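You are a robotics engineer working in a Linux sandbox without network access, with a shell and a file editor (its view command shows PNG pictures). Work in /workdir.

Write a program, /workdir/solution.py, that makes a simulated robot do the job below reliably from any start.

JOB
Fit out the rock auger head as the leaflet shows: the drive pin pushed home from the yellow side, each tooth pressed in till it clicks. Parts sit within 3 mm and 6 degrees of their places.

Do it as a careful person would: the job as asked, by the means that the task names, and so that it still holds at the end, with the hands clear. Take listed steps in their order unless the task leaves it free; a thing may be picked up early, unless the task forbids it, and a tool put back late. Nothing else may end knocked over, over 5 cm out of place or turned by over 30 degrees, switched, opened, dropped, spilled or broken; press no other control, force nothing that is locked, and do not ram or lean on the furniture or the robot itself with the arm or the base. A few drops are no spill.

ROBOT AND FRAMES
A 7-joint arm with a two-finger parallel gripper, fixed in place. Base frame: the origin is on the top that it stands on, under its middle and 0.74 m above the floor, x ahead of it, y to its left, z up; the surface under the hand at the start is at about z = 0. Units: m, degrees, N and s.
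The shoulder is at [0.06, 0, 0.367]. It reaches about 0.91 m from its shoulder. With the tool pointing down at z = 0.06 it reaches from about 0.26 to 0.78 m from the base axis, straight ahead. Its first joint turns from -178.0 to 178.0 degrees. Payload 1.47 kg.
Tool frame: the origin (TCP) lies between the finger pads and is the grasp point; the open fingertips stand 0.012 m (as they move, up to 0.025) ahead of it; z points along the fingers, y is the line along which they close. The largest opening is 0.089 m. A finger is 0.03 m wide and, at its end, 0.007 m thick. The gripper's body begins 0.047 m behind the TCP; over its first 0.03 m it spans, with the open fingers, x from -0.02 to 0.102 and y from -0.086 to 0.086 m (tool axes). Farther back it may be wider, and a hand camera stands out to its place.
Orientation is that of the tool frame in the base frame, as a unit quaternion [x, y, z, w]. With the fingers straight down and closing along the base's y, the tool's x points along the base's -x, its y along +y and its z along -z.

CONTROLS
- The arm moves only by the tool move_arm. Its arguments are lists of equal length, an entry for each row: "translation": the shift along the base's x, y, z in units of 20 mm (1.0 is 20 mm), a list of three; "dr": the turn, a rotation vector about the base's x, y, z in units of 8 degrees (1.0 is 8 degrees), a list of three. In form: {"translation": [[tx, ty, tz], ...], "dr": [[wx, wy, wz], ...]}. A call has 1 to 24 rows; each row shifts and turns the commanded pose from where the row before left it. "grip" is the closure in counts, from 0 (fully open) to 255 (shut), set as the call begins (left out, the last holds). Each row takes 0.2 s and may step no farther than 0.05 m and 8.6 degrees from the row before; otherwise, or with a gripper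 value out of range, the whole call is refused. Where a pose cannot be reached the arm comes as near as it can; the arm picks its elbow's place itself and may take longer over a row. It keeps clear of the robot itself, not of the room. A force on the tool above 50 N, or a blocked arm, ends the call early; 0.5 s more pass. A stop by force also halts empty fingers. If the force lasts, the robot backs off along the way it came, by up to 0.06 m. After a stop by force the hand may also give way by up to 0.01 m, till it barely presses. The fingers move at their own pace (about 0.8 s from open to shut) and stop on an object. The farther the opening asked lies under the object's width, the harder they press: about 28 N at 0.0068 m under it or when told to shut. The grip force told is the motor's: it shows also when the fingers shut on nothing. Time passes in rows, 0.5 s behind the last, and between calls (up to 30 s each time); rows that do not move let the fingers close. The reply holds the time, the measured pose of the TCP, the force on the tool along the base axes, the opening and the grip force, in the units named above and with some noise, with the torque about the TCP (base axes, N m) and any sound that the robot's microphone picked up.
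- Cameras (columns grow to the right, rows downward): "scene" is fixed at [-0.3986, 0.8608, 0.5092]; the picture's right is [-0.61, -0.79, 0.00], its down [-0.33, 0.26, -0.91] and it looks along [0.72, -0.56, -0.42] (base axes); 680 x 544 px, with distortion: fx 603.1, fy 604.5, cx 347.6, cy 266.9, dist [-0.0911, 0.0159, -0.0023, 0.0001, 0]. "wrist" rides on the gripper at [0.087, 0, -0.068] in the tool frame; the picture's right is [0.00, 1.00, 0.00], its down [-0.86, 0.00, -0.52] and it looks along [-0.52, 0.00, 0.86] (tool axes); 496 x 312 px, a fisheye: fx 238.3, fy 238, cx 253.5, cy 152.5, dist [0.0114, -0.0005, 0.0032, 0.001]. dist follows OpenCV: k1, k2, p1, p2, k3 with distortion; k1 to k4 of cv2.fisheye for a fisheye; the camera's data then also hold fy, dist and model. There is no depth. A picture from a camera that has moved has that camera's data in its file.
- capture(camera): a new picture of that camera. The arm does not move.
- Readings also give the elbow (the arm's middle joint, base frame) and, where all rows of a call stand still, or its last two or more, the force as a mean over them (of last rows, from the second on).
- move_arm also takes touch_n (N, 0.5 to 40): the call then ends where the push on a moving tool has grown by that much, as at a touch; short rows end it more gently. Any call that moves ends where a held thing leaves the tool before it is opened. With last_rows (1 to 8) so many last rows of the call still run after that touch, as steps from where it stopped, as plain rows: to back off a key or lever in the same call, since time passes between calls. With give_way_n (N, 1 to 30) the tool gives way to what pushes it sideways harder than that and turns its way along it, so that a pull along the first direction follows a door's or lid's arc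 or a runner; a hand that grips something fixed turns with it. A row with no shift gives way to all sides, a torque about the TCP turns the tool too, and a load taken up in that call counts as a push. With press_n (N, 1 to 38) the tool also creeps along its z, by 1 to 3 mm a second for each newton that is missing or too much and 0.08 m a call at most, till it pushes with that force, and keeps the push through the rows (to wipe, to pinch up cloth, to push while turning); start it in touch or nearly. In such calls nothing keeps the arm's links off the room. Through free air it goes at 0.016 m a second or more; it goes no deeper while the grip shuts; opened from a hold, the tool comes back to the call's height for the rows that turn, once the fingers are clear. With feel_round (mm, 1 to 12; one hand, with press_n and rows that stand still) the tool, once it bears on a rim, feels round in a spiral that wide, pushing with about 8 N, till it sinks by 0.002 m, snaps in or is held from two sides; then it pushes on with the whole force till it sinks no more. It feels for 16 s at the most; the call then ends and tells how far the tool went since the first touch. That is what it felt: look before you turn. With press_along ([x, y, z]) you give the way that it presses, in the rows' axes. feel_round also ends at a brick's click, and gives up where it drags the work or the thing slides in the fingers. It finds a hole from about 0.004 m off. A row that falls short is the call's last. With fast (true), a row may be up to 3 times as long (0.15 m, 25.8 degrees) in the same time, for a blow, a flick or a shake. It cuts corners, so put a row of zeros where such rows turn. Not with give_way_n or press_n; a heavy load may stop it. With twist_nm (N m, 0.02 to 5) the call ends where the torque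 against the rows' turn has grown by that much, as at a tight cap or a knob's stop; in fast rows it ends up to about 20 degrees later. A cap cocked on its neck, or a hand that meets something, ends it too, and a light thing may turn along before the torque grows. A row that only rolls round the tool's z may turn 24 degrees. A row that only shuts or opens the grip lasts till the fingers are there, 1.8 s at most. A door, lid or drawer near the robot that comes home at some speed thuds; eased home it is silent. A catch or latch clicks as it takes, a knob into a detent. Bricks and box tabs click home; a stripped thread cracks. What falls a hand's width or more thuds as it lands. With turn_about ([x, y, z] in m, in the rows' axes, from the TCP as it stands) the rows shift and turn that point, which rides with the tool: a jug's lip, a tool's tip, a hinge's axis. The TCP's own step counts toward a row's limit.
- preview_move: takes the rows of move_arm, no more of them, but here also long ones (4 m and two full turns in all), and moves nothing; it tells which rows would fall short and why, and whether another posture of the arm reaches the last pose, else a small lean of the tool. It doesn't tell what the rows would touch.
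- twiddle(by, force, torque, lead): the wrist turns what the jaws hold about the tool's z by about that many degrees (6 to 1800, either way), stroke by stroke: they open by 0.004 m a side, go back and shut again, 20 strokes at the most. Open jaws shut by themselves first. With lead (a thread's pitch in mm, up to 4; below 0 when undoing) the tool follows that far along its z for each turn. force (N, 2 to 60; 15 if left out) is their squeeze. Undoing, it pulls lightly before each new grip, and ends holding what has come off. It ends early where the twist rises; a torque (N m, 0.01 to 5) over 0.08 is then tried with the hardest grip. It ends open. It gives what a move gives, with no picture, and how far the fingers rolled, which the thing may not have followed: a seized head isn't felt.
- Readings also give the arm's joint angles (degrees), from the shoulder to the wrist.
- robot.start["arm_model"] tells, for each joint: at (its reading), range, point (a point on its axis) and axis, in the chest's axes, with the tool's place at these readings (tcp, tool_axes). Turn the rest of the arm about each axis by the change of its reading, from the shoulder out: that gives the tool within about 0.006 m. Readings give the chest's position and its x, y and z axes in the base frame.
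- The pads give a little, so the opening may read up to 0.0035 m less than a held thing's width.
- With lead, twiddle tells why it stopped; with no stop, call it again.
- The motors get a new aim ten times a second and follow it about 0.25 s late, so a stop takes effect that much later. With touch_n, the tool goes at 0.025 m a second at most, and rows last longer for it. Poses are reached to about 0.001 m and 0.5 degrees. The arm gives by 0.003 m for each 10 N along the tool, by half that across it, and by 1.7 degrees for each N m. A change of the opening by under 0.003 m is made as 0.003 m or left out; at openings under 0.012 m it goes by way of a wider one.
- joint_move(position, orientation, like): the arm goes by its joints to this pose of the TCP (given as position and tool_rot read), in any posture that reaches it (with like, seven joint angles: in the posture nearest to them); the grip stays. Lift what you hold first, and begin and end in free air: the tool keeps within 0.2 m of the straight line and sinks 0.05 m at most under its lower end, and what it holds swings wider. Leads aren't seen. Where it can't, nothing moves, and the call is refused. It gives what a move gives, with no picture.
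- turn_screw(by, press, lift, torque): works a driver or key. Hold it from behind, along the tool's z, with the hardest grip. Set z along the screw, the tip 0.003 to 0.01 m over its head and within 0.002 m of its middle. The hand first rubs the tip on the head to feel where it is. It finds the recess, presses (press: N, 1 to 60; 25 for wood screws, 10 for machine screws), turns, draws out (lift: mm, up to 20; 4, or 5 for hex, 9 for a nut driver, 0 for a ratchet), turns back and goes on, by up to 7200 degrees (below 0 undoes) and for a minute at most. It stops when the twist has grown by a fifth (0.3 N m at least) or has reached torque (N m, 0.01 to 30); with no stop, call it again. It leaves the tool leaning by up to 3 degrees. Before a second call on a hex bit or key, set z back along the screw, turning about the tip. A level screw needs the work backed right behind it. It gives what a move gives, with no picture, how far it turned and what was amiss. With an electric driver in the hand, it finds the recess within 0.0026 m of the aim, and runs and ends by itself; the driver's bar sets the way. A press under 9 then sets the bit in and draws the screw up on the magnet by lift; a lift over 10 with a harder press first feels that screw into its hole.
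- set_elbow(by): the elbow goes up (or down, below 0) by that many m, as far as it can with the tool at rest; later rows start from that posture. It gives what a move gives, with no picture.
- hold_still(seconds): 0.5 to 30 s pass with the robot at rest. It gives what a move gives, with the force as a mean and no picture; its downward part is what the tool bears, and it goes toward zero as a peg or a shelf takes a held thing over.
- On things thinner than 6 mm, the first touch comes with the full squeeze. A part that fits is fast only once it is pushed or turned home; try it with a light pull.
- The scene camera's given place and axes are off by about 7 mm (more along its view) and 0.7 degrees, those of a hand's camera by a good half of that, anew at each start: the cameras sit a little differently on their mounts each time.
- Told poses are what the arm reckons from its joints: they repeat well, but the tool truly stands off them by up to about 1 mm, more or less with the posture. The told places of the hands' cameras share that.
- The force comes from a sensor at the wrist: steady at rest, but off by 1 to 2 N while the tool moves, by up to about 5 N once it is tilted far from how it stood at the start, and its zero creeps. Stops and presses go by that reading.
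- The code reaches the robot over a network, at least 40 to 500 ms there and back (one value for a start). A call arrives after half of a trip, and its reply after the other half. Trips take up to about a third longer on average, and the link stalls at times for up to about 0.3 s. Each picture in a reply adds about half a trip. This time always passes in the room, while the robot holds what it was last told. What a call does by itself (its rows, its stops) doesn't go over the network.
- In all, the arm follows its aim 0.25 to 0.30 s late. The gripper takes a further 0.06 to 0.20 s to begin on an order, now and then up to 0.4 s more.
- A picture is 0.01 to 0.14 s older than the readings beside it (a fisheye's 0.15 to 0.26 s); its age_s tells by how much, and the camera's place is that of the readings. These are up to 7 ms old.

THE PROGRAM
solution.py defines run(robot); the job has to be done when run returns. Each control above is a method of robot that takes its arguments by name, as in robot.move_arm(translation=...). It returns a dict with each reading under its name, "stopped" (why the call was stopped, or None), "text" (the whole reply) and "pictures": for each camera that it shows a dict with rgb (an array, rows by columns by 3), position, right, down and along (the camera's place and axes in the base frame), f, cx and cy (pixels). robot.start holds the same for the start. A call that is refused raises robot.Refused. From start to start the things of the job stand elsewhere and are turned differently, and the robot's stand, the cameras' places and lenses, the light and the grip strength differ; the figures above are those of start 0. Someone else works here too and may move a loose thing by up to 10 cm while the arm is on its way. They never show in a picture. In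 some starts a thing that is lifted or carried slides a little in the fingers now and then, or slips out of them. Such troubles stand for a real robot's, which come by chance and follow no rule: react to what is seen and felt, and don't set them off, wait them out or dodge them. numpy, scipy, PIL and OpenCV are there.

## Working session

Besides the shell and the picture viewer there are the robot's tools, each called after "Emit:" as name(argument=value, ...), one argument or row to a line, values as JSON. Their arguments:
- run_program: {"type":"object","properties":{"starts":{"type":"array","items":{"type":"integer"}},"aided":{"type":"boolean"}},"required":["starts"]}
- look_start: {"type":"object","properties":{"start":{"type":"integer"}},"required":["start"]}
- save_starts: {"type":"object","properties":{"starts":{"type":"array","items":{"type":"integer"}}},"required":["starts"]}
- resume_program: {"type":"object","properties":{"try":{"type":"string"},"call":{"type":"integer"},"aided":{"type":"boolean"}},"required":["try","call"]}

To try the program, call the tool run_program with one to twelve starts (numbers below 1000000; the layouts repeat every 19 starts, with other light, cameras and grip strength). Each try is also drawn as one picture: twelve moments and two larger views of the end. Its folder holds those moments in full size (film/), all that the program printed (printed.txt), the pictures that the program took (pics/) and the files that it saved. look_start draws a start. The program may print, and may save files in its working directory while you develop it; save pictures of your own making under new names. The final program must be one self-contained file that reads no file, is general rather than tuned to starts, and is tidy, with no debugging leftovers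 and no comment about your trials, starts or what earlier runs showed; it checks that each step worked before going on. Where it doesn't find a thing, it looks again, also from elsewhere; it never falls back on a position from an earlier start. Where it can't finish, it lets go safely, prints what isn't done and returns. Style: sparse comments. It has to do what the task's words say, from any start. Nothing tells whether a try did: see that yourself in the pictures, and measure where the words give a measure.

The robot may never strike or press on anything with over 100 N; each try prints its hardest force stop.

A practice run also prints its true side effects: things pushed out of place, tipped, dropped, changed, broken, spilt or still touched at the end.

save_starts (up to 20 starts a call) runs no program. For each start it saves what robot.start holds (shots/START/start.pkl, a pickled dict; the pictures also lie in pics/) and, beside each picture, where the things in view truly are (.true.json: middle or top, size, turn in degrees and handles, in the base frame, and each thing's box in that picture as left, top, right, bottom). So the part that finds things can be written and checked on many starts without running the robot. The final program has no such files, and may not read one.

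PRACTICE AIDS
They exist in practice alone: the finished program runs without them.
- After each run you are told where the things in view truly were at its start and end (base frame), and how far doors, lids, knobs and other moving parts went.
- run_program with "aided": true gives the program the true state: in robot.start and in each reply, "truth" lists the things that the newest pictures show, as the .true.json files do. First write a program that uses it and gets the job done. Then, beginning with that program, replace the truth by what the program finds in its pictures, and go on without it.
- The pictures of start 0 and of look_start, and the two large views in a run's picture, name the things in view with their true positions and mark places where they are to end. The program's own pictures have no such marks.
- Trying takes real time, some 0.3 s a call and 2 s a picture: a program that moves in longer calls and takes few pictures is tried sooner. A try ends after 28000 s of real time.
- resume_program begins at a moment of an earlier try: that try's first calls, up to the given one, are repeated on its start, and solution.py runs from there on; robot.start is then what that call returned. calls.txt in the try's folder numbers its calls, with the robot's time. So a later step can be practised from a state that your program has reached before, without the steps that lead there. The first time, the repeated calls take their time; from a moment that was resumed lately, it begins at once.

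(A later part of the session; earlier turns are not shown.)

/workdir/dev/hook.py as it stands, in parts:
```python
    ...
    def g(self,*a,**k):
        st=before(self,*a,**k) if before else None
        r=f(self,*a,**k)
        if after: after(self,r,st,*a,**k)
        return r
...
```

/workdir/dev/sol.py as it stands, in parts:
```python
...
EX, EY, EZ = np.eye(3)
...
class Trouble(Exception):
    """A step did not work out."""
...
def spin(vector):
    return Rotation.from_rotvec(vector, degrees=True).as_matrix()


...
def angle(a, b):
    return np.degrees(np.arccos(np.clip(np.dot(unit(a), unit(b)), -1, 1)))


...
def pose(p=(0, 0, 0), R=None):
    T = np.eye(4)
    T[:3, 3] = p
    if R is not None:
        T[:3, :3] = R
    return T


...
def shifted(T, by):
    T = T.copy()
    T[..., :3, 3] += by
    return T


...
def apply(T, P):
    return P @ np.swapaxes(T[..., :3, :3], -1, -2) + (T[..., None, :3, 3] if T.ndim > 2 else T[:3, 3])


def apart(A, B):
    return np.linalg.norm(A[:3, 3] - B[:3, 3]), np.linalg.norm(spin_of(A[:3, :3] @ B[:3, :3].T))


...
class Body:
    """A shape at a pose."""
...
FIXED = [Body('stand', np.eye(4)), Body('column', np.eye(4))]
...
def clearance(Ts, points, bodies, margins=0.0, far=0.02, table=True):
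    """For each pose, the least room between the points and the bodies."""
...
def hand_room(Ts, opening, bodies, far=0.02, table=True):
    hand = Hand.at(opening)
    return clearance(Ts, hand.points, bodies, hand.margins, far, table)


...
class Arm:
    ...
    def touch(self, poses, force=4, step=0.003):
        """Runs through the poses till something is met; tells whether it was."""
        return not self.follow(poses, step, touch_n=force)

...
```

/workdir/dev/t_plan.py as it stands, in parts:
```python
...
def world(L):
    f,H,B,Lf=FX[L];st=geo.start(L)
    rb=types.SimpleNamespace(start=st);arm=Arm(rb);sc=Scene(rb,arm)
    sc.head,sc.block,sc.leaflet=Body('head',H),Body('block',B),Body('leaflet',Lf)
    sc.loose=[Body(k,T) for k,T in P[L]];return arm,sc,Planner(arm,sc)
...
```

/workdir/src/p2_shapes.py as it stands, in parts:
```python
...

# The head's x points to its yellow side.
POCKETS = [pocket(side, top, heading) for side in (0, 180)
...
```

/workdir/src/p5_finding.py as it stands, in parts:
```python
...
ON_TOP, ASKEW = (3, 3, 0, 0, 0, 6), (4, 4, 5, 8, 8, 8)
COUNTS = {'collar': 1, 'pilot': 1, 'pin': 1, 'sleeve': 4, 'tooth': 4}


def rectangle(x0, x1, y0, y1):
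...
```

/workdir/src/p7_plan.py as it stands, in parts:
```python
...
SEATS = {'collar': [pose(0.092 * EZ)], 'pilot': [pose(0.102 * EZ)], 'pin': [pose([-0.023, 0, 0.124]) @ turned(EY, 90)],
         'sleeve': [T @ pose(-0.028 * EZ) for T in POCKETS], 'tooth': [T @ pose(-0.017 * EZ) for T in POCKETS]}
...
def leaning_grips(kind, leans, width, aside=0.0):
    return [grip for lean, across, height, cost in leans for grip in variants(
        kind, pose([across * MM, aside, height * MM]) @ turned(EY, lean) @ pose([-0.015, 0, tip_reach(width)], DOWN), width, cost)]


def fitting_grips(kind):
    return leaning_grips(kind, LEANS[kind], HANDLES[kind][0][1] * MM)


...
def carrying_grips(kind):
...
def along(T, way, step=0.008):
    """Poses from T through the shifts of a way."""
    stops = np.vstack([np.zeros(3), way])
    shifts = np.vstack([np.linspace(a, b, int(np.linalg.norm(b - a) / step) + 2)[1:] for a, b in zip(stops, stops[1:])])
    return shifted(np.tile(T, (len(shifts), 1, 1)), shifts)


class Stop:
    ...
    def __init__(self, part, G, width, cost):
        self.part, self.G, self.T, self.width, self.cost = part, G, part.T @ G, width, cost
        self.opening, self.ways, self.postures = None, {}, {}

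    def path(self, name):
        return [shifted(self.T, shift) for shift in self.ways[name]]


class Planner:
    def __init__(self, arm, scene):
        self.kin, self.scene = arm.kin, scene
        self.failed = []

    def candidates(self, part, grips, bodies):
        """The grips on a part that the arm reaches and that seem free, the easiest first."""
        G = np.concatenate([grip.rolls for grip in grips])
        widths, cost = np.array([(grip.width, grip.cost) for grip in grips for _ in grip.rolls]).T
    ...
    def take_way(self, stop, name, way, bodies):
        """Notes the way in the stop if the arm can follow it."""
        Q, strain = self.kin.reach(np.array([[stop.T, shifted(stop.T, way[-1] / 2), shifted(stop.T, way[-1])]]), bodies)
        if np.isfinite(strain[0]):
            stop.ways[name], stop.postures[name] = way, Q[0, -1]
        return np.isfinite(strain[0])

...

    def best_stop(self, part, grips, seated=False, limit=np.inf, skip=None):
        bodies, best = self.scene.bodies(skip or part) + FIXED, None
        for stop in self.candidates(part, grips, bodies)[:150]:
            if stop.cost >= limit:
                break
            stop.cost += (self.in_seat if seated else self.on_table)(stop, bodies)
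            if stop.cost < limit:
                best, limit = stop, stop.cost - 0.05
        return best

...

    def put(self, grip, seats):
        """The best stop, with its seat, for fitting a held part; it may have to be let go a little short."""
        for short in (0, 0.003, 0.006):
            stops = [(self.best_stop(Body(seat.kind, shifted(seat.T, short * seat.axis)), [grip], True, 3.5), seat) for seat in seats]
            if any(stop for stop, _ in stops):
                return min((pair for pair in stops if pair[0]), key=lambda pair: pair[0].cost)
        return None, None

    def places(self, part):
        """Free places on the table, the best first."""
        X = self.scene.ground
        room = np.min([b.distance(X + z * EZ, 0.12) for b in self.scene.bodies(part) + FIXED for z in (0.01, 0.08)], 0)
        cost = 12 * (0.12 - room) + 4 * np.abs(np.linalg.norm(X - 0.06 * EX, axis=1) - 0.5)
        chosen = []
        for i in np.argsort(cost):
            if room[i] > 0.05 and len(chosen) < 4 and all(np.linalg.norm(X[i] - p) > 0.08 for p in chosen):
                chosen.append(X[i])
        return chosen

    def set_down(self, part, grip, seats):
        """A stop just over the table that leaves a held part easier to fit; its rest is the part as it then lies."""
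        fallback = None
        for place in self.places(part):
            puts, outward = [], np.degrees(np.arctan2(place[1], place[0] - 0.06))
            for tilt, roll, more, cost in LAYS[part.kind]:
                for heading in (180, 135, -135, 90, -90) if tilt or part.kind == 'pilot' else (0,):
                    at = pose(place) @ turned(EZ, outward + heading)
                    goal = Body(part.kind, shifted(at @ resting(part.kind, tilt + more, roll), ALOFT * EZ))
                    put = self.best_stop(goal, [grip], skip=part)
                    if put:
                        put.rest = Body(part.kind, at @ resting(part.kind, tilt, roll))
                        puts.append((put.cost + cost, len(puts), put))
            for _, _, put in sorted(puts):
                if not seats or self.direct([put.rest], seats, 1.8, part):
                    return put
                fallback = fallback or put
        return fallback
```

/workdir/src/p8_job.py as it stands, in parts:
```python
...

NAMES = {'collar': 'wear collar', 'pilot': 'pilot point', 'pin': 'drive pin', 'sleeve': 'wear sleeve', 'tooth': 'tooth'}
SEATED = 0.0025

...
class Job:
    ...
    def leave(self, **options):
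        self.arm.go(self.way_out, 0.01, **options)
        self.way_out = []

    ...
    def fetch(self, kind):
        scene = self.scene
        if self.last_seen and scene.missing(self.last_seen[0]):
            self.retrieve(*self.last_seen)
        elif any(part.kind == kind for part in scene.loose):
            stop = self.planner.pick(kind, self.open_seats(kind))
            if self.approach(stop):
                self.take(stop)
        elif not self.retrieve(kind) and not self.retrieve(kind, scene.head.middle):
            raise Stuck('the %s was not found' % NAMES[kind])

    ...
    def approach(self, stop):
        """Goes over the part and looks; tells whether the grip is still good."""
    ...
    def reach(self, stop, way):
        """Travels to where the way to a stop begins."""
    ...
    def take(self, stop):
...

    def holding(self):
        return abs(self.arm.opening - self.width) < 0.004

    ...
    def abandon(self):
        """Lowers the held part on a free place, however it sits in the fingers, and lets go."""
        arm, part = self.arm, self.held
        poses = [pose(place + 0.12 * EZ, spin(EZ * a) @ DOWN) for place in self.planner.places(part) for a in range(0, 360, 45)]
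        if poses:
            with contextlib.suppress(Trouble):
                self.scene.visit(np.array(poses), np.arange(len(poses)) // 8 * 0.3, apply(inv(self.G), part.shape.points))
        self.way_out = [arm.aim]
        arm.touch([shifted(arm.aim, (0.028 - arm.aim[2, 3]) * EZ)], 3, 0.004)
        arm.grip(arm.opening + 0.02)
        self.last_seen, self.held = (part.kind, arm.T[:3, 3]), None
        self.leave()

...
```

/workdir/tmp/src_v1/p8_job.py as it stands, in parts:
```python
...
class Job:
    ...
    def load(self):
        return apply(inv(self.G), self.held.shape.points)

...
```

```bash
cd /workdir/src; python3 - <<'E'
def sub(fn,a,b):
    s=open(fn).read();assert s.count(a)==1,(fn,a,s.count(a));open(fn,'w').write(s.replace(a,b))
def between(fn,a,b,new):
    s=open(fn).read();i=s.index(a);j=s.index(b,i) if b else len(s);open(fn,'w').write(s[:i]+new+s[j:])
f='p7_plan.py'
between(f,"    def best_stop(","    def put(",'''    def best_stop(self, part, grips, seated=False, limit=np.inf, skip=()):
        bodies, best = [b for b in self.scene.bodies(part) if b not in skip] + FIXED, None
        for stop in self.candidates(part, grips, bodies)[:150]:
            if stop.cost >= limit:
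                break
            stop.cost += (self.in_seat if seated else self.on_table)(stop, bodies)
            if stop.cost < limit:
                best, limit = stop, stop.cost - 0.05
        return best

    def direct(self, parts, seats, limit):
        """The cheapest first stop from which a single grip takes one of the parts to one of the seats."""
        best = None
        for grip in sorted(fitting_grips(parts[0].kind), key=lambda g: g.cost):
            pick = cheapest(self.best_stop(part, [grip], False, limit) for part in parts)
            put = pick and cheapest(self.best_stop(seat, [grip], True, limit - pick.cost + grip.cost) for seat in seats)
            if put:
                best, limit = pick, pick.cost + put.cost - grip.cost - 0.05
        return best

    def pick(self, kind, seats):
        """A stop for taking up a part to fit it or to lay it anew, else for making room round it."""
        parts = [p for p in self.scene.loose if p.kind == kind]
        stop = self.direct(parts, seats, 2.0) or cheapest(self.best_stop(p, carrying_grips(kind)) for p in parts)
        for part in parts:
            near = [p for p in self.scene.loose if p.kind != kind and np.linalg.norm(p.middle - part.middle) < 0.13]
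            if not stop and not (near and self.best_stop(part, carrying_grips(kind), skip=near)):
                stop = self.drag(part)
            for other in sorted(near, key=lambda p: np.linalg.norm(p.middle - part.middle)):
                stop = stop or self.best_stop(other, carrying_grips(other.kind))
            stop = stop or self.drag(part)
        if not stop:
            self.failed.clear()
            self.scene.loose.remove(parts[0])
            raise Trouble('no grip on the %s can be reached' % NAMES[kind])
        return stop

    def drag(self, part):
        """A stop for drawing a part out of a tight place with a fingertip on its top."""
        bodies, P = self.scene.bodies(part) + FIXED, apply(part.T, part.shape.points)
        top, strokes = P[P[:, 2] > P[:, 2].max() - 0.002].mean(0), []
        for stroke in (spin(EZ * a) @ [0.06, 0, 0] for a in range(0, 360, 20)):
            room = clearance(along(part.T, [stroke]), part.shape.points, bodies, far=0.08, table=False)
            if room.min() > -0.002:
                strokes.append((0.2 * abs(np.linalg.norm(top + stroke - 0.06 * EX) - 0.5) - room[-1], len(strokes), stroke))
        grips = leaning_grips('spot', [(lean, 0, 0, 0) for lean in range(10, 71, 10)], 0.0)
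        for _, _, stroke in sorted(strokes)[:4]:
            way = [0.01 * EZ, 0.01 * EZ + stroke, 0.05 * EZ + 1.3 * stroke]
            for stop in self.candidates(Body(part.kind, pose(top - 0.05 * stroke)), grips, bodies)[:60]:
                Ts = np.concatenate([along(stop.T, way), along(stop.T, [-0.005 * EZ, stroke - 0.005 * EZ])])
                if hand_room(Ts, 0.0, bodies).min() > 0.002 and self.take_way(stop, 'empty', way, bodies):
                    stop.part, stop.opening, stop.stroke = part, 0.0, stroke
                    return stop

''')
sub(f,"self.opening, self.ways, self.postures = None, {}, {}","self.opening, self.stroke, self.ways, self.postures = None, None, {}, {}")
sub(f,"class Planner:",'''def cheapest(stops):
    return min(filter(None, stops), key=lambda stop: stop.cost, default=None)


class Planner:''')
sub(f,"self.best_stop(goal, [grip], skip=part)","self.best_stop(goal, [grip])")
sub(f,"self.direct([put.rest], seats, 1.8, part)","self.direct([put.rest], seats, 1.8)")
sub(f,"def places(self, part):","def places(self):")
sub(f,"self.scene.bodies(part) + FIXED for z in","self.scene.bodies() + FIXED for z in")
sub(f,"self.places(part)","self.places()")
sub('p8_job.py',"self.planner.places(part)","self.planner.places()")
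sub('p8_job.py',"NAMES = {'collar': 'wear collar', 'pilot': 'pilot point', 'pin': 'drive pin', 'sleeve': 'wear sleeve', 'tooth': 'tooth'}\n","")
sub('p5_finding.py',"COUNTS = {'collar': 1, 'pilot': 1, 'pin': 1, 'sleeve': 4, 'tooth': 4}\n","")
sub('p2_shapes.py',"# The head's x points","COUNTS = {'collar': 1, 'pilot': 1, 'pin': 1, 'sleeve': 4, 'tooth': 4}\nNAMES = {'collar': 'wear collar', 'pilot': 'pilot point', 'pin': 'drive pin', 'sleeve': 'wear sleeve', 'tooth': 'tooth'}\n# The head's x points")
sub('p8_job.py',"""            if self.approach(stop):
                self.take(stop)
""","""            if stop.stroke is not None:
                self.drag(stop)
            elif self.approach(stop):
                self.take(stop)
""")
sub('p8_job.py',"    def holding(self):",'''    def drag(self, stop):
        arm, part = self.arm, stop.part
        arm.grip(0)
        self.reach(stop, 'empty')
        self.planner.failed.append(stop.T)
        self.scene.loose.remove(part)
        self.last_seen, self.way_out = (part.kind, part.middle + stop.stroke), stop.path('empty')
        arm.touch(self.way_out[-2::-1] + [shifted(stop.T, -0.005 * EZ)], 5, 0.004)
        if apart(arm.T, stop.T)[0] < 0.008:
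            arm.touch([shifted(arm.aim, stop.stroke - 0.001 * EZ)], 15, 0.005)
        self.way_out[0] = shifted(arm.aim, 0.008 * EZ)
        self.leave()

    def holding(self):''')
E
cd ../dev; ./build.sh; cat > t_nogrip2.py <<'E'
from t_plan import *
from multiprocessing import Pool
def one(r):
    seed,kind,tilt,rad,c,T=r;arm,sc,pl=world(seed%19);sc.loose=[]
    for k in COUNTS:
        seats=[Body(k,sc.head.T@S) for S in SEATS[k]]
        if k==kind: break
        sc.fitted+=seats
    b=Body(kind,T);sc.loose=[b];s=pl.drag(b)
    return '%s %d %s'%(kind,rad*1e3,s and 'lean %d -> r%d'%(angle(s.T[:3,2],-EZ),1e3*np.linalg.norm((b.middle+s.stroke-sc.head.middle)[:2])))
R=[r for r in pickle.load(open('nogrip.pkl','rb')) if np.isinf(r[4])]
with Pool(2) as p: print(' | '.join(sorted(p.map(one,R))))
E
time python3 t_nogrip2.py
```

```text
collar 104 None | collar 106 None | collar 108 None | collar 113 None | collar 117 lean 40 -> r177 | collar 118 lean 40 -> r176 | collar 119 lean 50 -> r122 | collar 122 lean 30 -> r140 | collar 124 lean 30 -> r134 | collar 127 lean 30 -> r145 | collar 99 None | pilot 123 None | pilot 126 None | pilot 130 None | pilot 134 lean 10 -> r194 | pilot 137 lean 10 -> r197 | pin 103 None | pin 103 None | pin 105 None | pin 106 None | pin 106 lean 50 -> r137 | pin 110 None | pin 115 None | pin 116 None | pin 116 lean 50 -> r172 | pin 121 lean 50 -> r152 | pin 126 None | pin 128 lean 60 -> r186 | pin 132 None | pin 134 lean 20 -> r186 | pin 144 lean 20 -> r142 | pin 145 lean 20 -> r147 | pin 92 None | sleeve 100 None | sleeve 102 None | sleeve 103 None | sleeve 104 None | sleeve 104 None | sleeve 110 None | sleeve 114 None | sleeve 127 None | tooth 101 None | tooth 104 None | tooth 108 None | tooth 110 None | tooth 121 lean 70 -> r161 | tooth 127 lean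 50 -> r152 | tooth 127 lean 50 -> r180 | tooth 143 lean 10 -> r154 | tooth 86 None | tooth 95 None | tooth 95 None | tooth 99 None
real	0m53.965s
user	1m41.621s
sys	0m2.592s
```

```bash
cd /workdir; ls; ls src dev; wc -l src/*; cat dev/mk.sh dev/build.sh; cat src/p1_geometry.py src/p2_shapes.py
```

```text
__pycache__
dev
pics
runs
shots
solution.py
src
start0
tmp
dev:
base0.py
build.sh
ctx.sh
data.py
fit.py
fix.pkl
fx.pkl
geo.py
head1.py
head2.py
heads.pkl
hook.py
inh.pkl
mk.sh
mk_inh.py
nogrip.pkl
parts.pkl
run_survey.py
run_x1.py
run_x2.py
sol.py
t_ba.py
t_cal.py
t_close.py
t_close2.py
t_dbg.py
t_err.py
t_fix.py
t_hand.py
t_head.py
t_inh.py
t_inh0.py
t_inh2.py
t_insp.py
t_look.py
t_nogrip.py
t_nogrip2.py
t_parts.py
t_plan.py
t_plan2.py
t_plan3.py
t_push.py
t_rec.py
t_route.py
t_slide.py
t_v.py
t_why.py
topv.py
view.py
x_head1.npy
x_head2.npy

src:
p1_geometry.py
p2_shapes.py
p3_arm.py
p4_vision.py
p5_finding.py
p6_scene.py
p7_plan.py
p8_job.py
  177 src/p1_geometry.py
   42 src/p2_shapes.py
  305 src/p3_arm.py
  326 src/p4_vision.py
  178 src/p5_finding.py
  208 src/p6_scene.py
  279 src/p7_plan.py
  320 src/p8_job.py
 1835 total
#!/bin/bash
cd /workdir/dev; ./build.sh; cat sol.py hook.py $1 > ../solution.py; python3 -m py_compile ../solution.py; python3 -m pyflakes sol.py 2>/dev/null
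#!/bin/bash
cd /workdir/src; cat p?_*.py > ../dev/sol.py
"""Fits out the rock auger head: collar, pilot point, drive pin, four sleeves, four teeth."""
import contextlib
import functools
import itertools

import cv2
import numpy as np
from scipy.spatial.transform import Rotation

MM = 1e-3
EX, EY, EZ = np.eye(3)
DOWN = np.diag([-1.0, 1.0, -1.0])


class Trouble(Exception):
    """A step did not work out."""


class Stuck(Exception):
    """The job cannot go on."""


# ---------------------------------------------------------------- geometry

def unit(v):
    v = np.asarray(v, float)
    return v / (np.linalg.norm(v, axis=-1, keepdims=True) + 1e-12)


def spin(vector):
    return Rotation.from_rotvec(vector, degrees=True).as_matrix()


def spin_of(R):
    return Rotation.from_matrix(R).as_rotvec(degrees=True)


def angle(a, b):
    return np.degrees(np.arccos(np.clip(np.dot(unit(a), unit(b)), -1, 1)))


def swing(a, b):
    """The least rotation that takes direction a to b."""
    return spin(unit(np.cross(a, b)) * angle(a, b))


def pose(p=(0, 0, 0), R=None):
    T = np.eye(4)
    T[:3, 3] = p
    if R is not None:
        T[:3, :3] = R
    return T


def turned(axis, degrees):
    return pose(R=spin(np.asarray(axis, float) * degrees))


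def shifted(T, by):
    T = T.copy()
    T[..., :3, 3] += by
    return T


def inv(T):
    return np.linalg.inv(T)


def apply(T, P):
    return P @ np.swapaxes(T[..., :3, :3], -1, -2) + (T[..., None, :3, 3] if T.ndim > 2 else T[:3, 3])


def apart(A, B):
    return np.linalg.norm(A[:3, 3] - B[:3, 3]), np.linalg.norm(spin_of(A[:3, :3] @ B[:3, :3].T))


def between(A, B, share):
    turn = spin_of(B[:3, :3] @ A[:3, :3].T)
    return pose(A[:3, 3] + share * (B[:3, 3] - A[:3, 3]), spin(turn * share) @ A[:3, :3])


class Loft:
    """A convex piece between two level outlines, round (size: radius) or rectangular (half sides), in mm."""

    def __init__(self, colour, z0, z1, size0, size1=None, at=None):
        self.colour, self.round = colour, np.isscalar(size0)
        self.at = np.eye(4) if at is None else at
        self.z = np.array([z0, z1]) * MM
        self.size = np.array([size0, size0 if size1 is None else size1], float) * MM
        t = np.arange(16) * np.pi / 8
        outline = np.c_[np.cos(t), np.sin(t)] * 1.01 if self.round else np.array([[1, -1], [1, 1], [-1, 1], [-1, -1]])
        low, high = (apply(self.at, np.c_[outline * s, np.full(len(outline), z)]) for s, z in zip(self.size, self.z))
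        sides = unit(np.cross(np.roll(low, -1, 0) - low, high - low))
        self.normals = np.vstack([sides, -self.at[:3, 2], self.at[:3, 2]])
        self.offsets = np.sum(self.normals * np.vstack([low, low[0], high[0]]), 1)
        self.rings = np.array([low, high])
        self.corners = np.vstack([low, high])
        self.middle = self.corners.mean(0)
        self.radius = np.linalg.norm(self.corners - self.middle, axis=1).max()

    def distance(self, P):
        return (self.normals @ P.T - self.offsets[:, None]).max(0)

    def hit(self, origin, rays):
        """How far each ray goes till it meets the piece."""
        slope = self.normals @ rays.T
        t = (self.offsets - self.normals @ origin)[:, None] / np.where(np.abs(slope) < 1e-9, 1e-9, slope)
        enter, leave = np.where(slope < 0, t, -np.inf).max(0), np.where(slope >= 0, t, np.inf).min(0)
        return np.where((enter < leave) & (enter > 0), enter, np.inf)

    def skin(self, step):
        def across(a, b):
            return np.linspace(a, b, int(np.ceil(np.linalg.norm(b - a, axis=-1).max() / step)) + 1)

        low, high = self.rings
        ring = np.concatenate([across(self.rings[:, i - 1], self.rings[:, i])[1:] for i in range(len(low))])
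        points = [across(ring[:, 0], ring[:, 1]).reshape(-1, 3)]
        for end in (low, high):
            grid = across(end.mean(0) + 0 * end, end) if self.round else across(across(end[0], end[1]), across(end[3], end[2]))
            points.append(grid[1:-1].reshape(-1, 3))
        return np.vstack(points)


def box(colour, x, y, z, at=None):
    middle = pose([np.mean(x) * MM, np.mean(y) * MM, 0])
    return Loft(colour, z[0], z[1], (np.ptp(x) / 2, np.ptp(y) / 2), at=middle if at is None else at @ middle)


class Shape:
    """Lofts, the holes that show in them (middle, axis, radius in mm) and the skin used against collisions."""

    def __init__(self, lofts, holes=(), step=None):
        self.lofts = lofts
        self.holes = [(np.array(c, float) * MM, unit(a), r * MM) for c, a, r in holes]
        self.corners = np.vstack([piece.corners for piece in lofts])
        self.middle = (self.corners.min(0) + self.corners.max(0)) / 2
        self.radius = np.linalg.norm(self.corners - self.middle, axis=1).max()
        self.points = np.vstack([piece.skin(step * MM) for piece in lofts]) if step else None


class Body:
    """A shape at a pose."""

    def __init__(self, kind, T, shape=None):
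        self.kind, self.T, self.shape = kind, T, shape or SHAPES[kind]

    @property
    def middle(self):
        return apply(self.T, self.shape.middle)

    @property
    def axis(self):
        return self.T[:3, 2]

    def distance(self, P, far):
        """Distance of points from the body, capped at far."""
        out = np.full(len(P), far)
        near = np.flatnonzero(np.sum((P - self.middle) ** 2, 1) < (self.shape.radius + far) ** 2)
        local = apply(inv(self.T), P[near])
        for piece in self.shape.lofts if len(near) else ():
            i = np.flatnonzero(np.sum((local - piece.middle) ** 2, 1) < (piece.radius + far) ** 2)
            if len(i):
                out[near[i]] = np.minimum(out[near[i]], piece.distance(local[i]))
        return out

    def hits(self, origin, rays):
        """Distance along each ray to each loft."""
        origin, rays = apply(inv(self.T), origin), rays @ self.T[:3, :3]
        out = np.full((len(self.shape.lofts), len(rays)), np.inf)
        for k, piece in enumerate(self.shape.lofts):
            to = piece.middle - origin
            i = np.flatnonzero(to @ to - (rays @ to) ** 2 < piece.radius ** 2)
            if len(i):
                out[k, i] = piece.hit(origin, rays[i])
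        return out


# ---------------------------------------------------------------- the things (mm; a part's z points out of its seat)

def pocket(side, top, heading):
    return turned(EZ, side) @ pose(np.array(top) * MM) @ turned(EZ, heading) @ turned(EY, 22)


def flight(side, bearing):
    at = turned(EZ, side + bearing) @ pose(min(62 + 0.205 * bearing, 73) * MM * EZ) @ turned(EY, 90)
    half = 7.5 if bearing < 50 else 5.5
    return Loft('grey', 26, 106.5, (half, 7.5), (half, 29), at)


COUNTS = {'collar': 1, 'pilot': 1, 'pin': 1, 'sleeve': 4, 'tooth': 4}
NAMES = {'collar': 'wear collar', 'pilot': 'pilot point', 'pin': 'drive pin', 'sleeve': 'wear sleeve', 'tooth': 'tooth'}
# The head's x points to its yellow side.
POCKETS = [pocket(side, top, heading) for side in (0, 180)
           for top, heading in (((31.1, -52.9, 119.5), 17.3), ((-19.8, -84.7, 119.5), -23.0))]
WEDGE = np.array([[30, -5.3, 65.3], [106.2, -18.9, 65.0], [106.2, 18.9, 69.1], [30, 5.3, 68.3]]) * MM
LEAFLET_LEAN = turned(EY, -30)

SHAPES = {
    'collar': Shape([Loft('steel', 0, 10, 28)], [((0, 0, 10), EZ, 18)], step=6),
    'pilot': Shape([Loft('orange', 0, 43.5, (18.9, 18.9)), Loft('orange', 43.5, 76, (18.9, 18.9), (7, 7)),
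                    Loft('carbide', 76, 86, 5.8, 1.5)],
                   [((19, 0, 22), EX, 5.5), ((-19, 0, 22), -EX, 5.5)], step=7),
    'pin': Shape([Loft('steel', 0.5, 42, 4.5), Loft('red', 42.2, 61.8, (7.7, 7.7))], step=6),
    'sleeve': Shape([Loft('brass', 0, 28, 11.5), Loft('brass', 28, 37, 17)],
                    [((0, 0, 37), EZ, 8.2), ((0, 0, 0), -EZ, 8.2)], step=6),
    'tooth': Shape([Loft('dark', 0, 26.4, 7.5), Loft('blue', 26.4, 32, 13.8), Loft('blue', 32, 36, 10.2),
                    Loft('blue', 36, 48.5, 12.6), Loft('blue', 48.5, 66, 12.6, 6.3), Loft('carbide', 66, 74, 5.6, 1)], step=6),
    'head': Shape([box('navy', (-70, 70), (-70, 70), (0, 14)), Loft('grey', 0, 92, 28), Loft('grey', 92, 140, (12, 12))]
                  + [Loft('grey', -48, 0, 18.9, at=T) for T in POCKETS]
                  + [flight(side, bearing) for side in (0, 180) for bearing in range(-35, 130, 30)]),
    'block': Shape([Loft('white', 0, 25, (51, 51)), Loft('tab', 0, 4, (51, 67))],
                   [((x, y, 25), EZ, 8.2) for x in (-31, 31) for y in (-31, 31)]),
    'leaflet': Shape([box('white', (-3, 0), (-210, 210), (0, 305), LEAFLET_LEAN),
                      box('foot', (-193, -2), (-210, 210), (0, 3))]),
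    'stand': Shape([box('black', (-135, 137), (-129, 216), (68, 100)),
                    Loft('grey', 0, 70, 95, at=pose([0.04, 0, 0])), Loft('black', 100, 1200, 28, at=pose([-0.095, 0.172, 0]))]),
    'column': Shape([Loft('white', 100, 300, 62, at=pose([0.06, 0, 0])), Loft('white', 290, 430, 85, at=pose([0.06, 0, 0]))]),
}
```

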